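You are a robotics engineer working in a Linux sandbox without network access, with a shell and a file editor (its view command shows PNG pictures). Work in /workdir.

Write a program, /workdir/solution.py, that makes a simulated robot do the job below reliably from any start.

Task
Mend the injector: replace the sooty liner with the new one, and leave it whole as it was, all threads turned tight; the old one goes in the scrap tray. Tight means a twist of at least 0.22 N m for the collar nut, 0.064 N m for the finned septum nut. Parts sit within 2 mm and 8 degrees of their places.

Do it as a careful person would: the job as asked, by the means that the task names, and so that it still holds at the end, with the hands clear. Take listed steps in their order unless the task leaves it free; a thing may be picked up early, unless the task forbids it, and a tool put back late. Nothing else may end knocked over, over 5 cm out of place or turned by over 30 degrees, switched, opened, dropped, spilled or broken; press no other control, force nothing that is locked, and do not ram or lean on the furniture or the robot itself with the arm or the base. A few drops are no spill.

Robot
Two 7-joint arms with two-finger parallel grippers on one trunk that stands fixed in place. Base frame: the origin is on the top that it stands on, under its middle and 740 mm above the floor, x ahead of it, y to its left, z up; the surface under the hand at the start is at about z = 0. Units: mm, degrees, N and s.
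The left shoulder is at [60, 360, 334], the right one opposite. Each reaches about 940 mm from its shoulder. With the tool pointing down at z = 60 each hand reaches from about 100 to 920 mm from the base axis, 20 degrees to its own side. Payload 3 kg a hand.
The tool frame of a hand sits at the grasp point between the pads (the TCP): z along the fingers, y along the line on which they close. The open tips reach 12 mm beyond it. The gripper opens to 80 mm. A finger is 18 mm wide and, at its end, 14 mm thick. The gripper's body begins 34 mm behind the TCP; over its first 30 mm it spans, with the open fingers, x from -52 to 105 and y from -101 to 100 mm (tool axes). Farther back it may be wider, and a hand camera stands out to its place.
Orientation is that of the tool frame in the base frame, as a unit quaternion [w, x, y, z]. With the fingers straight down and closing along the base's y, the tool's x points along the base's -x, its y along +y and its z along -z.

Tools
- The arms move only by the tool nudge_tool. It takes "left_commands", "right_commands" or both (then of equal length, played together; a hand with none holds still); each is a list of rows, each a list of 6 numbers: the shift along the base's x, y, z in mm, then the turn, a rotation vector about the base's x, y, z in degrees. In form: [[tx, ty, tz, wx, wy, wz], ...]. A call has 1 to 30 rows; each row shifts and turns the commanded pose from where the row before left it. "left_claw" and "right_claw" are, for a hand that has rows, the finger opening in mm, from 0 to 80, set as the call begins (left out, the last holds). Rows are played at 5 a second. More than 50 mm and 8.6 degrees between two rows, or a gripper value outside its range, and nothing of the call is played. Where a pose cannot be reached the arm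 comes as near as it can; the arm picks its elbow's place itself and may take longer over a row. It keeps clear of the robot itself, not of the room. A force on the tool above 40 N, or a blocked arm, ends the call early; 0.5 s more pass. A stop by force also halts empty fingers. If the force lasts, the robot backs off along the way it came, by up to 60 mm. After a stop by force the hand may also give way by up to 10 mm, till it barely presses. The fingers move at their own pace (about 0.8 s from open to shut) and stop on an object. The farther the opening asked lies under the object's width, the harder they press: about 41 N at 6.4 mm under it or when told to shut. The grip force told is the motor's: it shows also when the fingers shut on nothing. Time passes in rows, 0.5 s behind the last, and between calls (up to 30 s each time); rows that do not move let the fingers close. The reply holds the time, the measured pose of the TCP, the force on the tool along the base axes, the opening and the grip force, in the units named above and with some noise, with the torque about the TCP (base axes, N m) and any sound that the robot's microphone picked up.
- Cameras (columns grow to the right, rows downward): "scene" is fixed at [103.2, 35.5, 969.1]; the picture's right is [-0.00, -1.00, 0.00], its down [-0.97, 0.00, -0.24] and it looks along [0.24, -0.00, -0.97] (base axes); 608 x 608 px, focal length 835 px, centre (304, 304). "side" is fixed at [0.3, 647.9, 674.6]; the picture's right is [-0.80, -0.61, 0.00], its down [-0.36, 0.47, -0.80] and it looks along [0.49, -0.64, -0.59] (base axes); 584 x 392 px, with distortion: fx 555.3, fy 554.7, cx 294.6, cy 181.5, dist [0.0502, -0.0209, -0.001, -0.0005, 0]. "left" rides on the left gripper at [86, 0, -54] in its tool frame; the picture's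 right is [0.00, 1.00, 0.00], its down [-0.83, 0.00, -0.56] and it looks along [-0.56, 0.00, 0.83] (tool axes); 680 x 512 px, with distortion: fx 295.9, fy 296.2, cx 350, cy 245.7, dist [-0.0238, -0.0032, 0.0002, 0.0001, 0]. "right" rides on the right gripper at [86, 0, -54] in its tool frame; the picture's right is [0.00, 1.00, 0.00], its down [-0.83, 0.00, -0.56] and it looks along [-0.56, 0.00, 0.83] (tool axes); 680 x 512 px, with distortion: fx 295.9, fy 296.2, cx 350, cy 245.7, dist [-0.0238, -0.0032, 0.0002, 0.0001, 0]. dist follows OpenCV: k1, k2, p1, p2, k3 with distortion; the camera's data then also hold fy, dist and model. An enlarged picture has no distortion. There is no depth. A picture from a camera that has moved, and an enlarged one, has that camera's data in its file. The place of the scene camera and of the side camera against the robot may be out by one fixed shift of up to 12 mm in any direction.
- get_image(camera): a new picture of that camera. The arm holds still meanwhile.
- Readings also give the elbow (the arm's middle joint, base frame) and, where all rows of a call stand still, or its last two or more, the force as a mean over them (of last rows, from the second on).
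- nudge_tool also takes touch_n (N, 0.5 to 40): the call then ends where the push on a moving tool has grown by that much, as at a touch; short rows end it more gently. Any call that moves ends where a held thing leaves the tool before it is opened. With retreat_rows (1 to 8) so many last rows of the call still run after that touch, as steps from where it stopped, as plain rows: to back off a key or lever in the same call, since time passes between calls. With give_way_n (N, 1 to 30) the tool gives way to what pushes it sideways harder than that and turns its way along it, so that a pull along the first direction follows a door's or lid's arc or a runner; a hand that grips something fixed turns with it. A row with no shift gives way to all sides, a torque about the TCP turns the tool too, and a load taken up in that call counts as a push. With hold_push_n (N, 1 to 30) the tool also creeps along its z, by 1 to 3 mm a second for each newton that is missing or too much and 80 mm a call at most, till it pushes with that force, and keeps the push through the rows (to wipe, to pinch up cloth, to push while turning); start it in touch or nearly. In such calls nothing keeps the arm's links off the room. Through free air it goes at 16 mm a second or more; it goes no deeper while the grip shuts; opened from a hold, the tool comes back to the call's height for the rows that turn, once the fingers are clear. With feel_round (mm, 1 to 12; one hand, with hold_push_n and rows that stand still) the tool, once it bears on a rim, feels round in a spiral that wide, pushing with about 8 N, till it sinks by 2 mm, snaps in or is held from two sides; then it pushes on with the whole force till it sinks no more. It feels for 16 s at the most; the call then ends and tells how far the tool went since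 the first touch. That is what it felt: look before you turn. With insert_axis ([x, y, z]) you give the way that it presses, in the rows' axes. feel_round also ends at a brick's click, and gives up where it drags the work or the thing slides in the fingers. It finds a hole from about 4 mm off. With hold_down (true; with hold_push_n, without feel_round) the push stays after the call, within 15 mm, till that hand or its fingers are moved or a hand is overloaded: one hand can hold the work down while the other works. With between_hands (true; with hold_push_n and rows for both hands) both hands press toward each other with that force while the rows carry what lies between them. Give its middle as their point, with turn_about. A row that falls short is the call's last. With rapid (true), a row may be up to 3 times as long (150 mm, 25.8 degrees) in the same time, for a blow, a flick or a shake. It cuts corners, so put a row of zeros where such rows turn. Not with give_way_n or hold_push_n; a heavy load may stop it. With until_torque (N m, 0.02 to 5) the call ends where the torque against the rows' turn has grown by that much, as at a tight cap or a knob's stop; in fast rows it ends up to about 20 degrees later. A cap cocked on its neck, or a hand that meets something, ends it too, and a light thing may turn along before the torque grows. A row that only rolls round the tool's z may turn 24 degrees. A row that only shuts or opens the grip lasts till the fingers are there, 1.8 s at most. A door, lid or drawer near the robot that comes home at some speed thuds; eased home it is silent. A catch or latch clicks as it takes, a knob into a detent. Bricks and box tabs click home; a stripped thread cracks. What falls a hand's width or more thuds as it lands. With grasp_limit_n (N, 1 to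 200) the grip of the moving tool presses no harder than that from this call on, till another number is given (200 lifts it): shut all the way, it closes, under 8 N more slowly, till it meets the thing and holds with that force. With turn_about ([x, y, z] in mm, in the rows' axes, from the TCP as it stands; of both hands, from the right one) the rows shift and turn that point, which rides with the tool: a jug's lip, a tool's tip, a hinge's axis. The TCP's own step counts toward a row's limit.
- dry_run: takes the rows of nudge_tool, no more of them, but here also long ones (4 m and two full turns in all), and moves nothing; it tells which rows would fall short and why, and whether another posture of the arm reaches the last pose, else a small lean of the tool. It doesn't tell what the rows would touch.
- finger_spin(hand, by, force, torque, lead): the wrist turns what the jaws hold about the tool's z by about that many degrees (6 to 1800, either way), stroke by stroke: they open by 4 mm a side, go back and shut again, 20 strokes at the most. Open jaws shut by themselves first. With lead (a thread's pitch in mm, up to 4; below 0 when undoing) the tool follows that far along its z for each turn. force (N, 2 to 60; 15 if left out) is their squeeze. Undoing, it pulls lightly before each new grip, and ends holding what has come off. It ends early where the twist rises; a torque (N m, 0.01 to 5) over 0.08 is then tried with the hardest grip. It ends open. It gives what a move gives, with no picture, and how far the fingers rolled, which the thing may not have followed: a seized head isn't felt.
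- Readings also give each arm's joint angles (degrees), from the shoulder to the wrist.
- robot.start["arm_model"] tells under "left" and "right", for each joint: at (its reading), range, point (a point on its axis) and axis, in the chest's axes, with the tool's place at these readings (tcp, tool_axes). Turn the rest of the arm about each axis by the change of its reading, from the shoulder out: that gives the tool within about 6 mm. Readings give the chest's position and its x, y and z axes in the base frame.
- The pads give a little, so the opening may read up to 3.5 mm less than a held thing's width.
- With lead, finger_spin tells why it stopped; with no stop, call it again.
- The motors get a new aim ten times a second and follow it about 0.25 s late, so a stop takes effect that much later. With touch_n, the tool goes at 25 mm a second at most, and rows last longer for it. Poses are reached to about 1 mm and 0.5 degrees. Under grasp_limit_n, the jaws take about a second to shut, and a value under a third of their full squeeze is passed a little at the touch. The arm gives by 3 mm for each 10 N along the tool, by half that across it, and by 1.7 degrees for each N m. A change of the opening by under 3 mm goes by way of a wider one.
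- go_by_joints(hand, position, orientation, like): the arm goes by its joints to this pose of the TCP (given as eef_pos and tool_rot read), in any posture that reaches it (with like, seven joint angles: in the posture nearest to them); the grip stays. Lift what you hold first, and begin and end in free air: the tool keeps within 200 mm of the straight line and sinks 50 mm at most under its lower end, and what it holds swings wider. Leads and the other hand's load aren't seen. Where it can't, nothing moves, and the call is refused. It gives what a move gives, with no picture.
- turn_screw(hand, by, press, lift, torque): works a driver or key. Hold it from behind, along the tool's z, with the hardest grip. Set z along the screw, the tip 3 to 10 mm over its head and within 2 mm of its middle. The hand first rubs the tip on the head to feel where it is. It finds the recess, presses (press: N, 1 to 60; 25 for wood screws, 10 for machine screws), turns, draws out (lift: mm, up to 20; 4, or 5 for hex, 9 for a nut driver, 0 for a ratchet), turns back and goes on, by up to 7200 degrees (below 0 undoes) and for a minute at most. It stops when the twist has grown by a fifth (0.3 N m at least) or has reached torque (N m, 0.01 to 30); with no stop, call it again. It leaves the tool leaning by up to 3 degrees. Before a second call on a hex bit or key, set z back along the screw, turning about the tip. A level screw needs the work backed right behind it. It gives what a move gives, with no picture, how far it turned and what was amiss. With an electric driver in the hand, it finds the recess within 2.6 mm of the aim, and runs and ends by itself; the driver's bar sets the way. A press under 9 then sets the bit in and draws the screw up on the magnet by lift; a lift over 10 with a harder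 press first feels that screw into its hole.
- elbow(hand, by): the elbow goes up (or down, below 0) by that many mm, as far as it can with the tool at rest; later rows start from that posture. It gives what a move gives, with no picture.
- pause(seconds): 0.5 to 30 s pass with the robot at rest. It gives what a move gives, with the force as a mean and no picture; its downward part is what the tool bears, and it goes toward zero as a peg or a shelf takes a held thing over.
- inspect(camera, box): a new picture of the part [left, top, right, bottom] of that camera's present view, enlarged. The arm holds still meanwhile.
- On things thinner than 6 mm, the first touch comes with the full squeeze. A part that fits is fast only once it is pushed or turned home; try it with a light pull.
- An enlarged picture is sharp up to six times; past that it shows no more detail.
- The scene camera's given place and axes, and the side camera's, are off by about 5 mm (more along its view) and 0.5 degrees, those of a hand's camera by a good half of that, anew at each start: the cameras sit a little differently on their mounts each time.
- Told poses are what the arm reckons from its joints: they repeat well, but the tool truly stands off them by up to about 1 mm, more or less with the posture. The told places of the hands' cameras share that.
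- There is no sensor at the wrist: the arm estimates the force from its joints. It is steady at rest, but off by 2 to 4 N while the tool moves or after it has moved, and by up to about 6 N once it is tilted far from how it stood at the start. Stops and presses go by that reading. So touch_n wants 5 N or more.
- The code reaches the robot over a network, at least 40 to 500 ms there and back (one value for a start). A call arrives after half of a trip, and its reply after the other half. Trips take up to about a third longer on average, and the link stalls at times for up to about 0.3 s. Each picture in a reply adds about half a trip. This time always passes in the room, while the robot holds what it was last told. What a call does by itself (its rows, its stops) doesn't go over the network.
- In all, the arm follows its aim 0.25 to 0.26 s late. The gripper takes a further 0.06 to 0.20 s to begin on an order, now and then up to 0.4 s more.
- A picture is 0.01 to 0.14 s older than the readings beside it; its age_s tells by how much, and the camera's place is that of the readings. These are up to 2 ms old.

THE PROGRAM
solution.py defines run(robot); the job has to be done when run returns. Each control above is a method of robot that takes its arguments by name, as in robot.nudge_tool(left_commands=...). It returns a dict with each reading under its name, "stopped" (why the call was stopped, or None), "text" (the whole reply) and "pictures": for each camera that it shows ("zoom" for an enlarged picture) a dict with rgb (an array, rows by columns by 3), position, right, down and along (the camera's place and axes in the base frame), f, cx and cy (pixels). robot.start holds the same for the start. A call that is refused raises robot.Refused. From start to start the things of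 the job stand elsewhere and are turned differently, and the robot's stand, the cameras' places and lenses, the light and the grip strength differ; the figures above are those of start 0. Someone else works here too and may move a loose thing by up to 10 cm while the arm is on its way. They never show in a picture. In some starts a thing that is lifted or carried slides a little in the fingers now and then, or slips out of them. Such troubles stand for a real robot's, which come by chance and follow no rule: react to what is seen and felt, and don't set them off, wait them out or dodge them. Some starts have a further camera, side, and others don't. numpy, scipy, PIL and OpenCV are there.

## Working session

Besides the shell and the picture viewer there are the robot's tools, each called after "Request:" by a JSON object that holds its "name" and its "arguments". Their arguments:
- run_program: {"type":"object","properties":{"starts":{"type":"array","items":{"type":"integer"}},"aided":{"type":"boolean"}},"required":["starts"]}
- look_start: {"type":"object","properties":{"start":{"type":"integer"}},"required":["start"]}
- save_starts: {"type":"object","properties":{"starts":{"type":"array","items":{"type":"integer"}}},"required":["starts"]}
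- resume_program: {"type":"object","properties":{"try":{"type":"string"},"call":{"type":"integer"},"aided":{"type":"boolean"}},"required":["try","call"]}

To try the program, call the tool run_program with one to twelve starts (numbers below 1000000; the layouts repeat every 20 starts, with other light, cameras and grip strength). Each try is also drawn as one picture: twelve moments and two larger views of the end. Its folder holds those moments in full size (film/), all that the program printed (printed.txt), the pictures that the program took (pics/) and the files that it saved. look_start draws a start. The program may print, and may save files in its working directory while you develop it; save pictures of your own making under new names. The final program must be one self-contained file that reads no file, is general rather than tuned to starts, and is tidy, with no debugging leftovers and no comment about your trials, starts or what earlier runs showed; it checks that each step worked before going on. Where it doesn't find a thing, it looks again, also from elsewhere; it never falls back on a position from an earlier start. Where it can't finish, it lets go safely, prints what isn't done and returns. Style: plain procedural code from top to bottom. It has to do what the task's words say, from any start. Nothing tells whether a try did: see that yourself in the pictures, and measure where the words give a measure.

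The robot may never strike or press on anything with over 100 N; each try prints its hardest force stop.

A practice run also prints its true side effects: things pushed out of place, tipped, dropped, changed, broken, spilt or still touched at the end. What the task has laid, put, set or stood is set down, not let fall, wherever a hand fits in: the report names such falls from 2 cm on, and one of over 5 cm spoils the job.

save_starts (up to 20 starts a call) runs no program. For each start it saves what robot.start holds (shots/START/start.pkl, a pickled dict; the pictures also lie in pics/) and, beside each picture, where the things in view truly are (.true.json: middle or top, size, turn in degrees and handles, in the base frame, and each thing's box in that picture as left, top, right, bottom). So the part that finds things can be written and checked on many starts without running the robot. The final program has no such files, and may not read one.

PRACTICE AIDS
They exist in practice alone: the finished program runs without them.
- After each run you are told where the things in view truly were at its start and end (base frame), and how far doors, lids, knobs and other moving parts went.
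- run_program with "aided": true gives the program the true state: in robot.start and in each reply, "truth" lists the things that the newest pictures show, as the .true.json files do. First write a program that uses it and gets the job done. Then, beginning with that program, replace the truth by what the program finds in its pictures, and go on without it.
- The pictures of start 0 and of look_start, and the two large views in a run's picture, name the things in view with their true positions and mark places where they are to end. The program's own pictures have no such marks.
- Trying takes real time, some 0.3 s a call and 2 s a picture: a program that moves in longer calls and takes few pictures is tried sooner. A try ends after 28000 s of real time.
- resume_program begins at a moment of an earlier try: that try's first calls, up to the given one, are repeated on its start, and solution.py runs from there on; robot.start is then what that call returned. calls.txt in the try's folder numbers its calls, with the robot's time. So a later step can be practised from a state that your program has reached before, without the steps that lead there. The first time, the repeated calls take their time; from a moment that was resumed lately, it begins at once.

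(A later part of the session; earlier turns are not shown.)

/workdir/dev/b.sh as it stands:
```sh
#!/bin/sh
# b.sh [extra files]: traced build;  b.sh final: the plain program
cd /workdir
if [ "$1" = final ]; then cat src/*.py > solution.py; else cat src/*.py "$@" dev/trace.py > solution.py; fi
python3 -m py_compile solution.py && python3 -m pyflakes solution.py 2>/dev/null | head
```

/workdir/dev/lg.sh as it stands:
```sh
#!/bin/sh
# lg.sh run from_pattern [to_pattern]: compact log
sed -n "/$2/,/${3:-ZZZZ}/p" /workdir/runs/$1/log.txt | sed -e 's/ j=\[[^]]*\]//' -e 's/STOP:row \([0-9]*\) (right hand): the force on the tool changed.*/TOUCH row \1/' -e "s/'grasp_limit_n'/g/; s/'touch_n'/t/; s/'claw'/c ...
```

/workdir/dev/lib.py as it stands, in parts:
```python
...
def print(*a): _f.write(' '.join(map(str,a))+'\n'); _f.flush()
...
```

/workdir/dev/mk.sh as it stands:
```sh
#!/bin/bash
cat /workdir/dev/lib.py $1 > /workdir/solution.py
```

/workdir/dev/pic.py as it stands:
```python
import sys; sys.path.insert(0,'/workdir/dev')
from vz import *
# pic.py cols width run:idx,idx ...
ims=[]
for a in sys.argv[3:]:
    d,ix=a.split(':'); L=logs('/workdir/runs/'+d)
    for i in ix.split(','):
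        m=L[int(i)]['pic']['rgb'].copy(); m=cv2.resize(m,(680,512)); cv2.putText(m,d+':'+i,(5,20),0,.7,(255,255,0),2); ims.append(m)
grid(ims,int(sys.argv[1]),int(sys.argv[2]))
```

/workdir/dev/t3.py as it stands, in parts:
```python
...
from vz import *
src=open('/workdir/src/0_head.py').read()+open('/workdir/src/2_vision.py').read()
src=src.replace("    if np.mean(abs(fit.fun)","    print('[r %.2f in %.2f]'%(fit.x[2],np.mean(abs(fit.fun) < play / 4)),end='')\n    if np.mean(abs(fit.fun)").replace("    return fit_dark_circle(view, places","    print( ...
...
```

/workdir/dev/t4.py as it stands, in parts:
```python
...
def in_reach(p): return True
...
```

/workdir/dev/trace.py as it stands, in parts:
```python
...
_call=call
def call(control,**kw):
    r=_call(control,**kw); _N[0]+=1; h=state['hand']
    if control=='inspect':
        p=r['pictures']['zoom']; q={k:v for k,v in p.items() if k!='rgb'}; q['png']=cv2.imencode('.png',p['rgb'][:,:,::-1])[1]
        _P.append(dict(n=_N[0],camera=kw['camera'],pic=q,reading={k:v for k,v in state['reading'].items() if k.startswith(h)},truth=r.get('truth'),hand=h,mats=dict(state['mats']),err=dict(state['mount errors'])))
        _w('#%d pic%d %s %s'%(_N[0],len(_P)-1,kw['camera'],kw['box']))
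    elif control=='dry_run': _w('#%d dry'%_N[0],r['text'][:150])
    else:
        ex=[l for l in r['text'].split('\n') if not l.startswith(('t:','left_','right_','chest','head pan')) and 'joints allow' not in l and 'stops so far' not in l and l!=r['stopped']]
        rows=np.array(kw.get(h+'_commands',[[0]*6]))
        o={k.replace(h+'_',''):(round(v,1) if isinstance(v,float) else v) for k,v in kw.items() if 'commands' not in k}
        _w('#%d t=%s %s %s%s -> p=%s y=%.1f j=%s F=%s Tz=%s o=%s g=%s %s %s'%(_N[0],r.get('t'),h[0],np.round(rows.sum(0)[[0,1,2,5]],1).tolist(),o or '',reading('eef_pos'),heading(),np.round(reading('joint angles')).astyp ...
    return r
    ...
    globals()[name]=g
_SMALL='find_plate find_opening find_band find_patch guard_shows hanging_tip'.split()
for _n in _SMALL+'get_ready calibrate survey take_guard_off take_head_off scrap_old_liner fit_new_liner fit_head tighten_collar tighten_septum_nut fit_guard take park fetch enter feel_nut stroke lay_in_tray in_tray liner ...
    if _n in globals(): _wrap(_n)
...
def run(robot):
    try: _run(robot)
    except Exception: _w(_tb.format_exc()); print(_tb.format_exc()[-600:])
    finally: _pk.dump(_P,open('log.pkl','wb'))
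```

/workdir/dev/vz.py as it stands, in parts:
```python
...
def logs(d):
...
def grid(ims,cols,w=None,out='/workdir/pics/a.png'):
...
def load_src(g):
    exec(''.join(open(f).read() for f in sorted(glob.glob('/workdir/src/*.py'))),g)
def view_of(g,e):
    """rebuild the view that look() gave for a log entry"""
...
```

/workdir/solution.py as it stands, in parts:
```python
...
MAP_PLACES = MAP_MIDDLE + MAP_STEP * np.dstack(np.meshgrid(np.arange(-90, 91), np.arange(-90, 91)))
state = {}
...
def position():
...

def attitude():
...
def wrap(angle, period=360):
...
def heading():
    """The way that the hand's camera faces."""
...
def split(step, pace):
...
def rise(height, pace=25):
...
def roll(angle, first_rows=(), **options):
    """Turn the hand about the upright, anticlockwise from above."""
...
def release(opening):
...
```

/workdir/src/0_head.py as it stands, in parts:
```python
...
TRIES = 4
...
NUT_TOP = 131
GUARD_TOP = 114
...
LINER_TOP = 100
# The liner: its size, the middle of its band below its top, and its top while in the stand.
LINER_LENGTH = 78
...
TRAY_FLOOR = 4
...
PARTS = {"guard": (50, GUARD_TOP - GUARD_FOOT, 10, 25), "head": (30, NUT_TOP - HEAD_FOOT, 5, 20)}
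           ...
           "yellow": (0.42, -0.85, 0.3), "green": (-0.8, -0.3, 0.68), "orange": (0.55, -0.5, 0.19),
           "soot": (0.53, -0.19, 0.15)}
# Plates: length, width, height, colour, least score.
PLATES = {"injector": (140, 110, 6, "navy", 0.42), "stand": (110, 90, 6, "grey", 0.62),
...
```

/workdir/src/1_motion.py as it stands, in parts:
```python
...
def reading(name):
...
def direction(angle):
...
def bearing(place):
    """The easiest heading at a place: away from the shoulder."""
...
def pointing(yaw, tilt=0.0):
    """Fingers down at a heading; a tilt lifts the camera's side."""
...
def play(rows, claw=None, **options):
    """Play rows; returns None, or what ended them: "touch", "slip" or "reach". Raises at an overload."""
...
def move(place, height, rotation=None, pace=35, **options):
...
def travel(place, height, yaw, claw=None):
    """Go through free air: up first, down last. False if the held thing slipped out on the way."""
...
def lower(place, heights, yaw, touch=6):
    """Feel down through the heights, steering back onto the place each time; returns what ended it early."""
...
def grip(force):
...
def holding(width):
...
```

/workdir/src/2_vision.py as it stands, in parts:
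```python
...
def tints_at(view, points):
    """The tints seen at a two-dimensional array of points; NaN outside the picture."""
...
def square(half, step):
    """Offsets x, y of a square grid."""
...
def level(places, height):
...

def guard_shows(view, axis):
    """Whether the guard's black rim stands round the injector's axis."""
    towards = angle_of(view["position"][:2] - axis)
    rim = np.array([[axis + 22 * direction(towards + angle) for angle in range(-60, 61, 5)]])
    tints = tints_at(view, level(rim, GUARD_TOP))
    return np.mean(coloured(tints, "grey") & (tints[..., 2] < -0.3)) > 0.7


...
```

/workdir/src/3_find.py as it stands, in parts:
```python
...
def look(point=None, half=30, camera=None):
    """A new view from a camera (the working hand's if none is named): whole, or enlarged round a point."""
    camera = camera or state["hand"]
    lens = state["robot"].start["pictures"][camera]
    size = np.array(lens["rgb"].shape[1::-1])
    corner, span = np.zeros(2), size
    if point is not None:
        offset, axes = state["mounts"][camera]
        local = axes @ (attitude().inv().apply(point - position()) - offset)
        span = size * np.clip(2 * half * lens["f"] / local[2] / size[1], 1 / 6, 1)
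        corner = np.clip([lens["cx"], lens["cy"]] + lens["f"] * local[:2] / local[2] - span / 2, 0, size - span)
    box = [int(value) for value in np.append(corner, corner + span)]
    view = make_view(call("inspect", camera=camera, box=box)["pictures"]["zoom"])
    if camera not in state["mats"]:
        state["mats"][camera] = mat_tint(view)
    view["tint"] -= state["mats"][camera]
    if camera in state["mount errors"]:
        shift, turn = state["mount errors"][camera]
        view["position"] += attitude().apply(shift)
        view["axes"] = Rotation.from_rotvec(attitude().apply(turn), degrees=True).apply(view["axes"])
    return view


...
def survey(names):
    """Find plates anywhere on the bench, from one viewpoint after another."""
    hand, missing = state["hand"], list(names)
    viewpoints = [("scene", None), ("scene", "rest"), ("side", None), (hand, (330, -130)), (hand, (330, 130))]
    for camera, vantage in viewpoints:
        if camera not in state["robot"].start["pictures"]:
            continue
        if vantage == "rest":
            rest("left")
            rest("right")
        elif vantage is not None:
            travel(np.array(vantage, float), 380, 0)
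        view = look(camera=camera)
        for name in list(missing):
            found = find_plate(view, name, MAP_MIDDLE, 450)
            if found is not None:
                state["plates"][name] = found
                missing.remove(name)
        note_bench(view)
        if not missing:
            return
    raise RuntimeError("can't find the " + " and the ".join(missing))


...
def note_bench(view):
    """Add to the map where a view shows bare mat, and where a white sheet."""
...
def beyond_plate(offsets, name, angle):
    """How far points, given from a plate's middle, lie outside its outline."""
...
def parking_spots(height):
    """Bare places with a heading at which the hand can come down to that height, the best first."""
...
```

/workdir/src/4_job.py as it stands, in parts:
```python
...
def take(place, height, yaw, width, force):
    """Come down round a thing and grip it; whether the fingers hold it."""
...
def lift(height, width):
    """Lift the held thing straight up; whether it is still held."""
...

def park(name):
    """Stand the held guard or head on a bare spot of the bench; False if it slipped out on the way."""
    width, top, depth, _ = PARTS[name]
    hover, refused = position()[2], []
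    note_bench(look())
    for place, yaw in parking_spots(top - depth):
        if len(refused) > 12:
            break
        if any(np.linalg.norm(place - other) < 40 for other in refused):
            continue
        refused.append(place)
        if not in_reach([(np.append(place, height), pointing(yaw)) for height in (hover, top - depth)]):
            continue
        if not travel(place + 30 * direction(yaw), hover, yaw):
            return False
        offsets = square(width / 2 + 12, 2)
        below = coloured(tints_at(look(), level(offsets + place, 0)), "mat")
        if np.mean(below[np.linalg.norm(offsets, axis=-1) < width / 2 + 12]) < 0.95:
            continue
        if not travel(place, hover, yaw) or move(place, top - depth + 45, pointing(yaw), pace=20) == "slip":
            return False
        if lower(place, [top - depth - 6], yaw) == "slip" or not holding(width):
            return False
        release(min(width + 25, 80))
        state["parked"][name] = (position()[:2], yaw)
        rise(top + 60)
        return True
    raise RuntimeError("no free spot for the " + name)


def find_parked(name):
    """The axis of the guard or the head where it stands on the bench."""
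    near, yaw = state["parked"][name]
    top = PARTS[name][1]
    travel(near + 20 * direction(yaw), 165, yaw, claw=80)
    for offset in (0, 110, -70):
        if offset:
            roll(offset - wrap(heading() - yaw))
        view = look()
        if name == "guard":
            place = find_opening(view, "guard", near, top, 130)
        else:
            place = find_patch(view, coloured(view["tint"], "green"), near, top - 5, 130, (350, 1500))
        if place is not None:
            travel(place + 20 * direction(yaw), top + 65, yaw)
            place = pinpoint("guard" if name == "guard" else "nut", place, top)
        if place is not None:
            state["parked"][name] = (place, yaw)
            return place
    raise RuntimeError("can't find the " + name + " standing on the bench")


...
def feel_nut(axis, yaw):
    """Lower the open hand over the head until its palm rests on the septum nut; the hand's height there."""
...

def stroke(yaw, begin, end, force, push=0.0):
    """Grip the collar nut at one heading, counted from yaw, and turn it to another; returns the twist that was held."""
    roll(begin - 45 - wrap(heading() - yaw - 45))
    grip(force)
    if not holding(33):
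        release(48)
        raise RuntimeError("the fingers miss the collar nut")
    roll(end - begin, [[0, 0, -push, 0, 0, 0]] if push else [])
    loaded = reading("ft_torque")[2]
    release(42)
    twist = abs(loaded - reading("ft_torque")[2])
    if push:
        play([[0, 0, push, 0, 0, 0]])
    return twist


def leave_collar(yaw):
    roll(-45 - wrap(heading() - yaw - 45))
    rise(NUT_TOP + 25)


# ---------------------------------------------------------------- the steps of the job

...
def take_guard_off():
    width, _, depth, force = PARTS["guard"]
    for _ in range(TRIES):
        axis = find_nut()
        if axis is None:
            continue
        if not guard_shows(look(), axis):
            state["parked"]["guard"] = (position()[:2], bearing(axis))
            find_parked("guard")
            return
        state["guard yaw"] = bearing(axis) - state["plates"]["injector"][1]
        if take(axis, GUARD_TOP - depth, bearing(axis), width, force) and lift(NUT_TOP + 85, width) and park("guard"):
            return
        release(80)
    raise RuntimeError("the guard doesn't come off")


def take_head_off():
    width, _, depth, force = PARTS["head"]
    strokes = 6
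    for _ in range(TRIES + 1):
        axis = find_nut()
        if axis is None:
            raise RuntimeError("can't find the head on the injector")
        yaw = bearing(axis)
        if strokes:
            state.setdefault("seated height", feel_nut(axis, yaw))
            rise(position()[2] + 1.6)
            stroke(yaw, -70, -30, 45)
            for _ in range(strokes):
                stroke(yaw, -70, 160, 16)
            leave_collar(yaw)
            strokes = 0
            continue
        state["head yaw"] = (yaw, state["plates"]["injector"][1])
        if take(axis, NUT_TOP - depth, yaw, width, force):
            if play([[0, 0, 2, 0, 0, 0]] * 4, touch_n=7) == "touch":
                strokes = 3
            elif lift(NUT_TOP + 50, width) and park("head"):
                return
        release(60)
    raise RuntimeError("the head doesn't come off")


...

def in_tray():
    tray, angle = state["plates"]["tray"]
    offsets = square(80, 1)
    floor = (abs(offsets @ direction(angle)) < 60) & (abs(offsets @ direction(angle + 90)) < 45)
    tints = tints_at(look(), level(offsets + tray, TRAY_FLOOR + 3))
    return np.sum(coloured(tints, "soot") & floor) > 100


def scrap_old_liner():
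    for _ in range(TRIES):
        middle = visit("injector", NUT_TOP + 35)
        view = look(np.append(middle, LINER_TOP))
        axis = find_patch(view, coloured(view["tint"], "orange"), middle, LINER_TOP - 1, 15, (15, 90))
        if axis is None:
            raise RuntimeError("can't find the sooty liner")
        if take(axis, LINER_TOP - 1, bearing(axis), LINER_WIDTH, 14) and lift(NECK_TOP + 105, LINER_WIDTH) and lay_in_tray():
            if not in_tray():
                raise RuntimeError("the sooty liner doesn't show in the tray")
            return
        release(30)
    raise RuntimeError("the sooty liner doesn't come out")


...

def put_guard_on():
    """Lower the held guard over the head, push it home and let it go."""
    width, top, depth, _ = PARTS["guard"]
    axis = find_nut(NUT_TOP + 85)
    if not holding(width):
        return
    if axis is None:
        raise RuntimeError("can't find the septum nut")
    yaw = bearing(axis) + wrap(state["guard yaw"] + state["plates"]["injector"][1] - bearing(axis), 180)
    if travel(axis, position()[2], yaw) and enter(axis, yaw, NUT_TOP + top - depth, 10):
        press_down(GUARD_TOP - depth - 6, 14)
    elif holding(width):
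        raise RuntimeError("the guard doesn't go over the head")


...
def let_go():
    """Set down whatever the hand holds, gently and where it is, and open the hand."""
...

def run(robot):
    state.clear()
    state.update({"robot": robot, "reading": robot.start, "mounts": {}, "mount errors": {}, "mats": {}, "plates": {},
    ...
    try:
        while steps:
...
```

```bash
cd /workdir && python3 - <<'E'
s=open('src/4_job.py').read()
a=s.index('def run(robot):')
s=s[:a]+'''def begin(robot):
    state.clear()
    state.update({"robot": robot, "reading": robot.start, "lenses": {}, "mounts": {}, "mount errors": {}, "mats": {},
                  "plates": {}, "parked": {},
                  "bare": np.zeros(MAP_PLACES.shape[:2], bool), "white": np.zeros(MAP_PLACES.shape[:2], bool)})
    for camera, picture in robot.start["pictures"].items():
        state["lenses"][camera] = (np.array(picture["rgb"].shape[1::-1]), picture["f"], np.array([picture["cx"], picture["cy"]]))
    for hand in ("left", "right"):
        state["hand"], picture = hand, robot.start["pictures"][hand]
        into_tool = attitude().inv()
        state["mounts"][hand] = (into_tool.apply(np.array(picture["position"]) - position()),
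                                 into_tool.apply([picture["right"], picture["down"], picture["along"]]))


def job():
    return [("find the things", get_ready), ("take the guard off", take_guard_off), ("take the head off", take_head_off),
            ("scrap the sooty liner", scrap_old_liner), ("fit the new liner", fit_new_liner), ("fit the head", fit_head),
            ("tighten the collar nut", tighten_collar), ("tighten the septum nut", tighten_septum_nut),
            ("fit the guard", fit_guard)]


def run(robot):
    begin(robot)
    steps = job()
    try:
        while steps:
            steps[0][1]()
            steps.pop(0)
    except (RuntimeError, robot.Refused) as trouble:
        print("Stopped: %s. Not done: %s." % (trouble, ", ".join(name for name, _ in steps)))
        let_go()
    else:
        print("The injector is mended.")
    rise(260)
'''
open('src/4_job.py','w').write(s)
s=open('src/3_find.py').read()
s=s.replace('''    lens = state["robot"].start["pictures"][camera]
    size = np.array(lens["rgb"].shape[1::-1])
''','''    size, focus, centre = state["lenses"][camera]
''').replace('2 * half * lens["f"] /','2 * half * focus /').replace('[lens["cx"], lens["cy"]] + lens["f"] * local','centre + focus * local').replace('if camera not in state["robot"].start["pictures"]:','if camera not in state["lenses"]:')
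open('src/3_find.py','w').write(s)
s=open('dev/trace.py').read()
s=s.replace('''    r=_call(control,**kw); _N[0]+=1; h=state['hand']
''','''    _S[_N[0]]=_pk.dumps({k:(np.packbits(v) if k in('bare','white') else v) for k,v in state.items() if k not in('robot','reading')})
    r=_call(control,**kw); _N[0]+=1; h=state['hand']
''').replace("_P=[];","_P=[]; _S={};").replace("finally: _pk.dump(_P,open('log.pkl','wb'))","finally: _pk.dump(_P,open('log.pkl','wb')); _pk.dump(_S,open('states.pkl','wb'))")
s=s.replace("_N=[0]","_N=[globals().get('_N0',0)]")
open('dev/trace.py','w').write(s)
E
cat > dev/r.py <<'E'
#!/usr/bin/env python3
# r.py RUN CALL STEP [extra.py]: build a traced program that resumes RUN after CALL with its saved state.
# STEP = python list expression of functions to run, or a step name to go on from
import sys,pickle,base64,os,zlib,glob
run,n,step=sys.argv[1],int(sys.argv[2]),sys.argv[3]
f=f'/workdir/runs/{run}/states.pkl'
b=pickle.load(open(f,'rb'))[n] if os.path.exists(f) else pickle.dumps({'hand':'right'})
src=''.join(open(f).read() for f in sorted(glob.glob('/workdir/src/*.py')))+''.join('\n'+open(f).read() for f in sys.argv[4:])
src+=f'''
import pickle,base64,zlib
_N0={n}
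def begin(robot):
    state.clear(); state.update(pickle.loads(zlib.decompress(base64.b64decode({base64.b64encode(zlib.compress(b))!r}))))
    for k in ('bare','white'):
        if k in state: state[k]=np.unpackbits(state[k])[:181*181].reshape(181,181).astype(bool)
    state.update(robot=robot,reading=robot.start)
    if 'right_eef_pos' not in robot.start: state['reading']=robot.pause(seconds=0.5)
_job=job
def job():
    step={step!r}
    if step.startswith('['): return [(str(i),f) for i,f in enumerate(eval(step))]
    J=_job(); return J[[f for _,f in J].index(globals()[step]):]
'''+open('/workdir/dev/trace.py').read()
open('/workdir/solution.py','w').write(src); compile(src,'s','exec'); print('resume',run,n)
E
chmod +x dev/r.py
cat > dev/x1.py <<'E'
def spin(**k):
    r=call('finger_spin',hand='right',**k); print(k,[l for l in r['text'].split('\n') if not l.startswith(('left_','right_','chest'))]); return r
def x1():
    roll(wrap(62-heading()))
    spin(by=120,force=20,torque=0.3,lead=1.3)
    spin(by=120,force=20,torque=0.3,lead=1.3)
    release(48); rise(126)
    spin(by=60,force=8,torque=0.08,lead=1.0)
    spin(by=60,force=8,torque=0.08,lead=1.0)
    release(48)
E
dev/r.py 014_start8 205 '[x1]' dev/x1.py; python3 dev/pic.py 3 600 014_start0:23,22 014_start8:23 014_start1:13,14,18; dev/lg.sh 014_start5 '> tighten_collar' '> fit_guard' | grep -A4 "20 -10"
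```

```text
resume 014_start8 205
 > stroke 46.41 20 -10 34
  #206 t=296.9 [0.0,0.0,0.0,90.0] -> p=[331.1,-74.8,99.7] y=67.2 F=[-0.8,-0.6,-1.3] Tz=-0.01 o=42.2 g=0.0  
  #207 t=298.5 [0.0,0.0,0.0,0.0]{g: 34,c: 0} -> p=[331.5,-75.3,100.0] y=66.9 F=[-0.8,-0.4,-0.6] Tz=-0.02 o=33.0 g=29.1  
  #208 t=299.6 [0.0,0.0,0.0,-30.0] -> p=[331.7,-75.7,100.0] y=37.3 F=[0.0,-1.2,-0.1] Tz=0.55 o=32.7 g=29.0  
  #209 t=301.1 [0.0,0.0,0.0,0.0]{c: 42} -> p=[331.7,-75.7,99.9] y=36.7 F=[-0.7,-0.1,-0.9] Tz=0.19 o=41.6 g=0.0  
```

View /workdir/pics/a.png

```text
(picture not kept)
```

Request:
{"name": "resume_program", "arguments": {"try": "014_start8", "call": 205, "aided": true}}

```text
start 8: the program ran to its end; ended at 418 s after 9 calls; force stops 0; side effects: none; picture: runs/015_start8/film.png
truly, at the start (base frame, mm): injector base middle [284.0, 65.0, 42.0], turned -150.0 degrees; liner middle [353.0, 262.0, 47.0], turned -63.0 degrees; collar nut middle [284.0, 65.0, 83.0], turned -150.0 degrees; finned septum nut middle [284.0, 65.0, 123.0], turned -150.0 degrees; heat guard middle [284.0, 65.0, 77.0], turned -150.0 degrees; scrap tray top [345.0, -124.0, 4.0], turned -109.0 degrees; green wipes box middle [630.0, 485.0, 40.0], turned -82.0 degrees; injector leaflet middle [621.0, 173.0, 133.0], turned -90.0 degrees; purple glove carton middle [630.0, -285.0, 35.0], turned -96.0 degrees; new liner stand middle [346.0, 259.0, 21.0], turned -63.0 degrees; scrap tray middle [345.0, -124.0, 11.0], turned -109.0 degrees
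truly, at the end (base frame, mm): injector base middle [284.0, 65.0, 42.0], turned -155.0 degrees; liner middle [284.0, 65.0, 61.0], turned -73.0 degrees; collar nut middle [284.0, 65.0, 83.0], turned 159.0 degrees; finned septum nut middle [284.0, 65.0, 123.0], turned -156.0 degrees; heat guard middle [421.0, 98.0, 37.0], turned -109.0 degrees; sooty liner middle [347.0, -120.0, 8.0], turned 163.0 degrees; scrap tray top [345.0, -127.0, 4.0], turned -109.0 degrees; scrap tray middle [345.0, -127.0, 11.0], turned -109.0 degrees; new liner stand middle [345.0, 259.0, 21.0], turned -63.0 degrees; injector leaflet middle [621.0, 173.0, 133.0], turned -90.0 degrees; green wipes box middle [630.0, 485.0, 40.0], turned -82.0 degrees
{'by': 120, 'force': 20, 'torque': 0.3, 'lead': 1.3} ['t: 352.3', 'fingers rolled: 11.0', 'strokes: 2', 'stopped: the twist at the wrist rose to the torque asked for']
{'by': 120, 'force': 20, 'torque': 0.3, 'lead': 1.3} ['t: 370.5', 'fingers rolled: 120.0', 'strokes: 2']
{'by': 60, 'force': 8, 'torque': 0.08, 'lead': 1.0} ['t: 393.7', 'fingers rolled: 2.0', 'strokes: 2', 'stopped: the twist at the wrist rose to the torque asked for']
{'by': 60, 'force': 8, 'torque': 0.08, 'lead': 1.0} ['t: 414.0', 'fingers rolled: 1.0', 'strokes: 2', 'stopped: the twist at the wrist rose to the torque asked for']
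The injector is mended.
```

```bash
cd /workdir
cat > dev/x2.py <<'E'
def spin(**k):
    r=call('finger_spin',hand='right',**k); print(k,[l for l in r['text'].split('\n') if l.startswith(('fingers','stopped','heard'))]); return r
def yaws(tag):
    r=call('inspect',camera='scene',box=[0,0,608,608]) if 0 else state['robot'].get_image(camera='right')
    T={t['name']:t for t in r['truth']}
    print(tag,[(n[:6],T[n].get('yaw')) for n in('injector base','injector head','collar nut','finned septum nut') if n in T])
def st(a,f):
    grip(f); g=reading('gripper_force'); roll(a); h=[l for l in state['reading']['text'].split('\n') if 'heard' in l]; release(44); roll(-a); yaws('%d %.1fN %s'%(a,g,h))
def x2():
    roll(wrap(82-heading())); yaws('start')
    for f in (16,20,24,24,28): st(-30,f)
    rise(126)
    for f in (5,7,9,12): st(30,f)
    st(60,14)
    spin(by=200,force=8,torque=0.08,lead=1.0); release(44); roll(wrap(82-heading())); yaws('spin')
    for f in (7,9,12,16,20,26,34): st(-30,f)
E
dev/r.py 014_start8 205 '[x2]' dev/x2.py
```

```text
resume 014_start8 205
```

Request:
{"name": "resume_program", "arguments": {"try": "014_start8", "call": 205, "aided": true}}

```text
start 8: the program ran to its end; ended at 482 s after 93 calls; force stops 0; side effects: none; picture: runs/016_start8/film.png
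truly, at the start (base frame, mm): injector base middle [284.0, 65.0, 42.0], turned -150.0 degrees; liner middle [353.0, 262.0, 47.0], turned -63.0 degrees; collar nut middle [284.0, 65.0, 83.0], turned -150.0 degrees; finned septum nut middle [284.0, 65.0, 123.0], turned -150.0 degrees; heat guard middle [284.0, 65.0, 77.0], turned -150.0 degrees; scrap tray top [345.0, -124.0, 4.0], turned -109.0 degrees; green wipes box middle [630.0, 485.0, 40.0], turned -82.0 degrees; injector leaflet middle [621.0, 173.0, 133.0], turned -90.0 degrees; purple glove carton middle [630.0, -285.0, 35.0], turned -96.0 degrees; new liner stand middle [346.0, 259.0, 21.0], turned -63.0 degrees; scrap tray middle [345.0, -124.0, 11.0], turned -109.0 degrees
truly, at the end (base frame, mm): injector base middle [283.0, 65.0, 42.0], turned -162.0 degrees; injector head middle [284.0, 65.0, 102.0], turned -171.0 degrees; collar nut middle [283.0, 65.0, 83.0], turned 152.0 degrees; finned septum nut middle [284.0, 65.0, 123.0], turned -171.0 degrees; heat guard middle [421.0, 98.0, 37.0], turned -109.0 degrees; sooty liner middle [347.0, -120.0, 8.0], turned 163.0 degrees; scrap tray top [345.0, -127.0, 4.0], turned -109.0 degrees; scrap tray middle [345.0, -127.0, 11.0], turned -109.0 degrees; new liner stand middle [345.0, 259.0, 21.0], turned -63.0 degrees; injector leaflet middle [621.0, 173.0, 133.0], turned -90.0 degrees; green wipes box middle [630.0, 485.0, 40.0], turned -82.0 degrees
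start [('inject', -155.0), ('inject', -163.0), ('collar', 160.0), ('finned', -163.0)]
-30 15.4N [] [('inject', -156.0), ('inject', -164.0), ('collar', 159.0), ('finned', -164.0)]
-30 17.9N [] [('inject', -157.0), ('inject', -165.0), ('collar', 158.0), ('finned', -165.0)]
-30 21.8N [] [('inject', -158.0), ('inject', -166.0), ('collar', 156.0), ('finned', -166.0)]
-30 21.7N [] [('inject', -158.0), ('inject', -167.0), ('collar', 156.0), ('finned', -167.0)]
-30 26.1N [] [('inject', -158.0), ('inject', -167.0), ('collar', 156.0), ('finned', -167.0)]
30 3.7N [] [('inject', -158.0), ('inject', -167.0), ('collar', 156.0), ('finned', -162.0)]
30 8.4N [] [('inject', -158.0), ('inject', -167.0), ('collar', 156.0), ('finned', -132.0)]
30 8.2N [] [('inject', -158.0), ('inject', -167.0), ('collar', 156.0), ('finned', -102.0)]
30 9.3N [] [('inject', -158.0), ('inject', -167.0), ('collar', 156.0), ('finned', -73.0)]
60 12.7N [] [('inject', -158.0), ('inject', -167.0), ('collar', 156.0), ('finned', -12.0)]
{'by': 200, 'force': 8, 'torque': 0.08, 'lead': 1.0} ['fingers rolled: 136.0', 'stopped: the twist at the wrist rose to the torque asked for']
spin [('inject', -158.0), ('inject', -167.0), ('collar', 156.0), ('finned', -163.0)]
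-30 7.2N [] [('inject', -159.0), ('inject', -167.0), ('collar', 156.0), ('finned', -167.0)]
-30 8.1N [] [('inject', -159.0), ('inject', -167.0), ('collar', 155.0), ('finned', -167.0)]
-30 9.5N [] [('inject', -159.0), ('inject', -167.0), ('collar', 155.0), ('finned', -167.0)]
-30 14.4N [] [('inject', -160.0), ('inject', -168.0), ('collar', 154.0), ('finned', -168.0)]
-30 18.7N [] [('inject', -160.0), ('inject', -169.0), ('collar', 154.0), ('finned', -169.0)]
-30 23.1N [] [('inject', -161.0), ('inject', -169.0), ('collar', 153.0), ('finned', -169.0)]
-30 32.2N [] [('inject', -162.0), ('inject', -171.0), ('collar', 152.0), ('finned', -171.0)]
The injector is mended.
```

```bash
cd /workdir && cat > dev/t5.py <<'E'
import sys; sys.path.insert(0,'/workdir/dev')
from vz import *
load_src(globals()); np.set_printoptions(precision=2,suppress=True,linewidth=200)
ims=[]
for s,c in ((0,(328,-131)),(5,(348,-263)),(8,(345,-127))):
    L=logs(f'runs/014_start{s}'); v=view_of(globals(),L[23]); t=tints_at(v,level(square(70,.5)+c,7))
    v0=view_of(globals(),L[22]); t0=tints_at(v0,level(square(70,.5)+c,7))
    print(np.nanmedian(t[60:220,60:220].reshape(-1,3),0))
    for q in (t,t0):
        ims+= [np.nan_to_num(q[...,0]-.2)*400, np.nan_to_num(q[...,1]+1.2)*200, np.nan_to_num(q[...,2]+1.5)*100]
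grid(ims,6,290)
E
python3 dev/t5.py
```

```text
[ 0.4  -0.79  0.24]
[ 0.46 -0.88  0.24]
[ 0.41 -0.83  0.34]
```

View /workdir/pics/a.png

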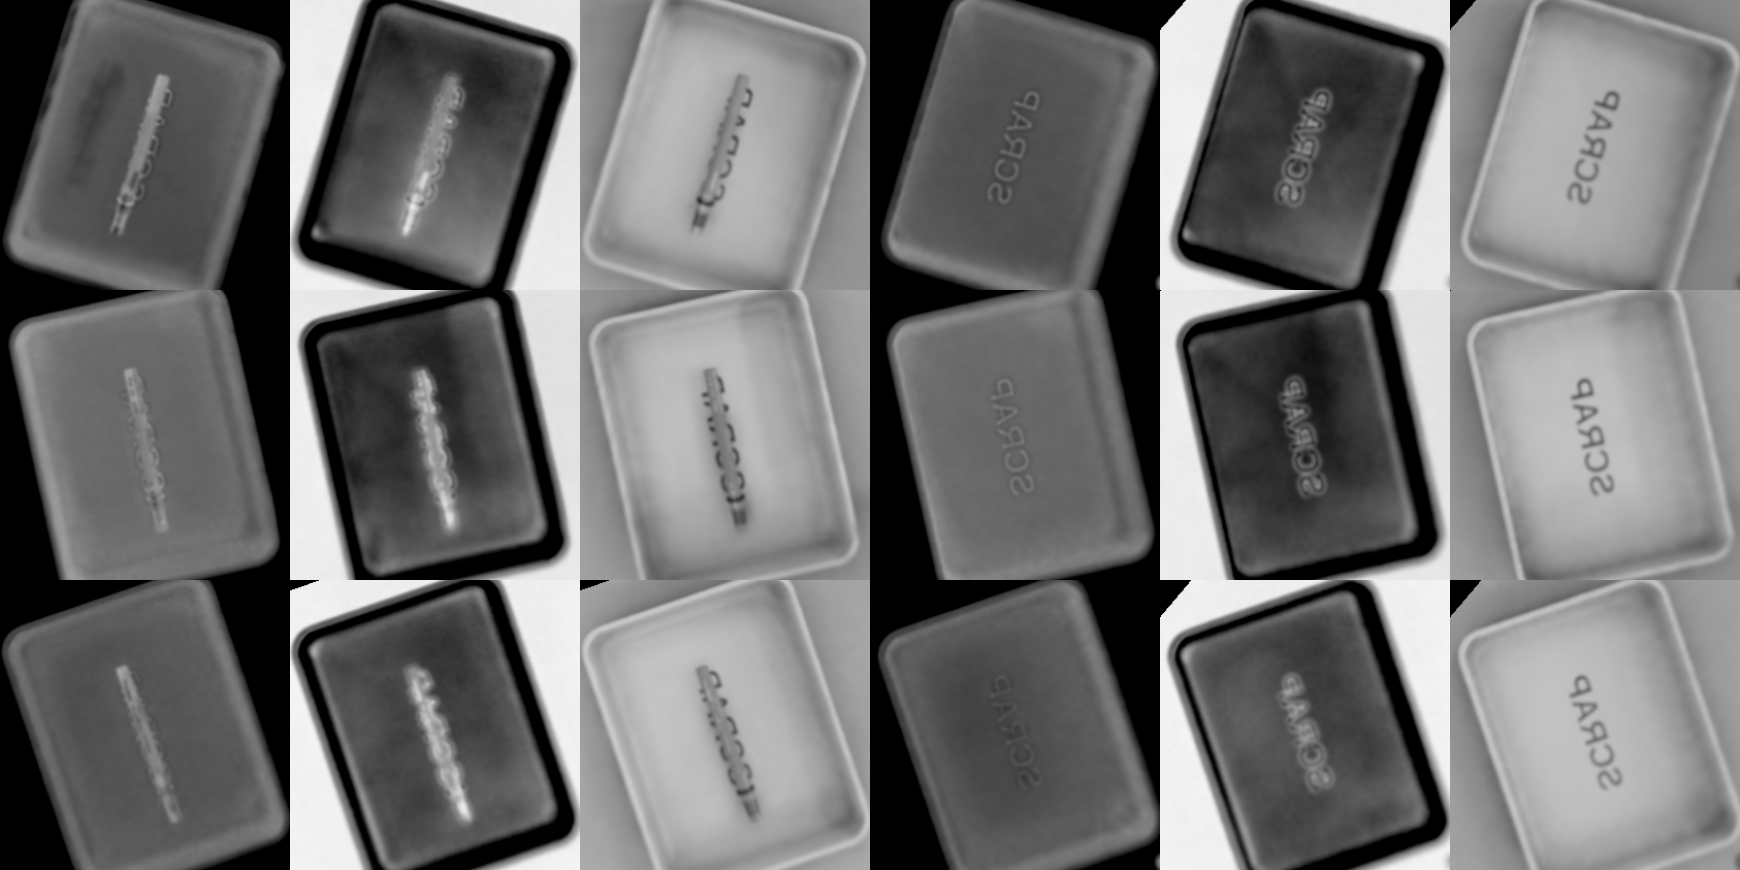

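```bash
cd /workdir && python3 - <<'E'
s=open('src/2_vision.py').read()
s=s.replace('''def guard_shows(view, axis):''','''def find_rod(view, near, reach, height):
    """The contrast, middle and heading of what looks most like a liner lying at that height."""
    places = square(reach + 50, 1) + near
    tints = np.nan_to_num(tints_at(view, level(places, height)))
    image = (tints @ [1, 0.5, -0.1]).astype(np.float32)
    offsets, best = square(42, 1), (-np.inf, near, 0.0)
    for angle in range(0, 180, 3):
        along, across = abs(offsets @ direction(angle)), offsets @ direction(angle + 90)
        strips = [np.clip(2.5 - abs(across - shift), 0, 1) * (along < LINER_LENGTH / 2) for shift in (0, -7, 7)]
        rod, left, right = (cv2.filter2D(image, -1, (strip / strip.sum()).astype(np.float32)) for strip in strips)
        contrast = np.where(np.linalg.norm(places - near, axis=-1) <= reach, rod - np.maximum(left, right), -np.inf)
        cell = np.unravel_index(np.argmax(contrast), contrast.shape)
        if contrast[cell] > best[0]:
            best = (contrast[cell], places[cell], float(angle))
    return best


def guard_shows(view, axis):''')
open('src/2_vision.py','w').write(s)

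s=open('src/4_job.py').read()
a=s.index('def park(name):'); b=s.index('def find_parked')
s=s[:a]+'''def choose_spot(name):
    """A bare place within reach on which to stand the guard or the head, and the hand's heading there."""
    _, top, depth, _ = PARTS[name]
    note_bench(look())
    refused = []
    for place, yaw in parking_spots(top - depth):
        if len(refused) < 15 and all(np.linalg.norm(place - other) > 30 for other in refused):
            if in_reach([(np.append(place, height), pointing(yaw)) for height in (position()[2], top - depth)]):
                return place, yaw
            refused.append(place)
    raise RuntimeError("no free spot for the " + name)


def park(name, place, yaw):
    """Stand the held guard or head on the bench; False if it slipped out on the way."""
    width, top, depth, _ = PARTS[name]
    if not travel(place, position()[2], yaw) or move(place, top - depth + 35, pointing(yaw), pace=20) == "slip":
        return False
    if lower(place, [top - depth - 6], yaw) == "slip" or not holding(width):
        return False
    release(min(width + 25, 80))
    state["parked"][name] = (position()[:2], yaw)
    rise(top + 60)
    return True


'''+s[b:]
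s=s.replace('''        if take(axis, GUARD_TOP - depth, bearing(axis), width, force) and lift(NUT_TOP + 85, width) and park("guard"):
''','''        spot = choose_spot("guard")
        if take(axis, GUARD_TOP - depth, bearing(axis), width, force) and lift(NUT_TOP + 76, width) and park("guard", *spot):
''')
s=s.replace('''        if take(axis, NUT_TOP - depth, yaw, width, force):
''','''        spot = choose_spot("head")
        if take(axis, NUT_TOP - depth, yaw, width, force):
''').replace('''elif lift(NUT_TOP + 50, width) and park("head"):''','''elif lift(NUT_TOP + 38, width) and park("head", *spot):''')
a=s.index('def stroke('); b=s.index('# ---------------------------------------------------------------- the steps')
s=s[:a]+'''def face(yaw, offset):
    """Roll the hand to a heading counted from yaw, by the way that the wrist has room for."""
    roll(offset - 45 - wrap(heading() - yaw - 45))


def stroke(yaw, begin, end, force, width, push=0.0):
    """Grip a nut at one heading, counted from yaw, and turn it to another. The fingers slide on it where it resists
    with more than their friction, so the grip's force sets the twist."""
    face(yaw, begin)
    grip(force)
    if not holding(width):
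        release(48)
        raise RuntimeError("the fingers miss the nut")
    roll(end - begin, [[0, 0, -push, 0, 0, 0]] if push else [])
    release(42)
    if push:
        play([[0, 0, push, 0, 0, 0]])


def spun_tight(yaw, angle, force, torque, pitch):
    """Let the wrist run a nut down by that angle at the most; whether its twist rose to the torque."""
    face(yaw, 20)
    reply = call("finger_spin", hand=state["hand"], by=angle, force=force, torque=torque, lead=pitch)
    return "rose to the torque" in reply["text"]


def leave_head(yaw):
    face(yaw, 0)
    rise(NUT_TOP + 25)


'''+s[b:]
s=s.replace("stroke(yaw, -70, -30, 45)","stroke(yaw, -70, -30, 45, COLLAR_WIDTH)").replace("stroke(yaw, -70, 160, 16)","stroke(yaw, -70, 160, 16, COLLAR_WIDTH)")
a=s.index('def in_tray():'); b=s.index('def scrap_old_liner')
s=s[:a]+'''def in_tray():
    tray, angle = state["plates"]["tray"]
    contrast, place, _ = find_rod(look(), tray, 50, TRAY_FLOOR + 3)
    return contrast > 0.12 and beyond_plate(place - tray, "tray", angle) < -5


'''+s[b:]
a=s.index('''    yaw = bearing(axis)
    for _ in range(TRIES):
        if feel_nut(axis, yaw) <'''); b=s.index('def put_guard_on')
s=s[:a]+'''    state["axis"] = axis
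    seat_keys(axis, bearing(axis))


def seat_keys(axis, yaw):
    """Turn the head until its keys sit in the neck's slots and bear on their ends, then back to the slots' middle."""
    for _ in range(TRIES):
        proud = feel_nut(axis, yaw) - state["seated height"]
        rise(NUT_TOP - PARTS["head"][2] + proud)
        sweep = 200 if proud > 1.5 else 30
        face(yaw, sweep - 50 if proud > 1.5 else 20)
        grip(12)
        roll(-sweep, [[0, 0, -2, 0, 0, 0]] if proud > 1.5 else [])
        roll(KEY_PLAY)
        release(48)
        if proud <= 1.5:
            return
        leave_head(yaw)
    raise RuntimeError("the head's keys don't find their slots")


def tighten_collar():
    axis, yaw, level_height = state["axis"], bearing(state["axis"]), state["seated height"] + 2.6
    for strokes in (6, 3, 3):
        lower(axis, [level_height + 6, level_height + 1], yaw)
        for count in range(strokes):
            stroke(yaw, 160, -70, 12, COLLAR_WIDTH, push=1.0 if count < 2 else 0.0)
            if count == 1:
                play([[0, 0, -1, 0, 0, 0]])
        if spun_tight(yaw, 60, 26, 1.25 * COLLAR_TWIST, 1.3):
            stroke(yaw, 20, -5, 30, COLLAR_WIDTH)
            return
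        face(yaw, 0)
    leave_head(yaw)
    raise RuntimeError("the collar nut doesn't get tight")


def tighten_septum_nut():
    width, _, depth, _ = PARTS["head"]
    yaw = bearing(state["axis"])
    rise(NUT_TOP - depth)
    tight = spun_tight(yaw, 720, 8, 1.25 * SEPTUM_TWIST, 1.0)
    stroke(yaw, 20, -10, 13, width)
    leave_head(yaw)
    if not tight:
        raise RuntimeError("the septum nut doesn't get tight")


'''+s[b:]
s=s.replace("leave_collar(yaw)","leave_head(yaw)")
open('src/4_job.py','w').write(s)
s=open('src/0_head.py').read()
s=s.replace('''# The liner:''','''# The nuts: the twists (N m) at which they are tight, the collar's width, and the keys' play to either side.
COLLAR_TWIST = 0.22
SEPTUM_TWIST = 0.064
COLLAR_WIDTH = 33
KEY_PLAY = 8.5
# The liner:''').replace(''',
           "soot": (0.53, -0.19, 0.15)}''','}')
open('src/0_head.py','w').write(s)
s=open('dev/trace.py').read()
s=s.replace("guard_shows hanging_tip'","guard_shows hanging_tip find_rod'").replace("put_guard_on let_go","put_guard_on let_go choose_spot seat_keys spun_tight")
open('dev/trace.py','w').write(s)
E
cat > dev/t5.py <<'E'
import sys,time; sys.path.insert(0,'/workdir/dev')
from vz import *
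load_src(globals()); np.set_printoptions(precision=2,suppress=True,linewidth=200)
for s,c in ((0,(328,-131)),(5,(348,-263)),(8,(345,-127))):
    L=logs(f'runs/014_start{s}'); t=time.time()
    print([find_rod(view_of(globals(),L[i]),np.array(c,float),50,7) for i in (23,22)],time.time()-t)
E
python3 dev/t5.py; dev/b.sh
```

```text
[(np.float32(0.27981928), array([ 326., -127.]), 108.0), (np.float32(0.07470258), array([ 326., -123.]), 108.0)] 1.1021621227264404
[(np.float32(0.29730123), array([ 348., -255.]), 78.0), (np.float32(0.085264735), array([ 345., -270.]), 81.0)] 0.9882926940917969
[(np.float32(0.33397263), array([ 347., -118.]), 69.0), (np.float32(0.11232005), array([310., -95.]), 72.0)] 0.9283180236816406
```

```bash
cd /workdir && sed -i 's/contrast > 0.12 and/contrast > 0.18 and/' src/4_job.py && dev/b.sh
```

```text
(no output)
```

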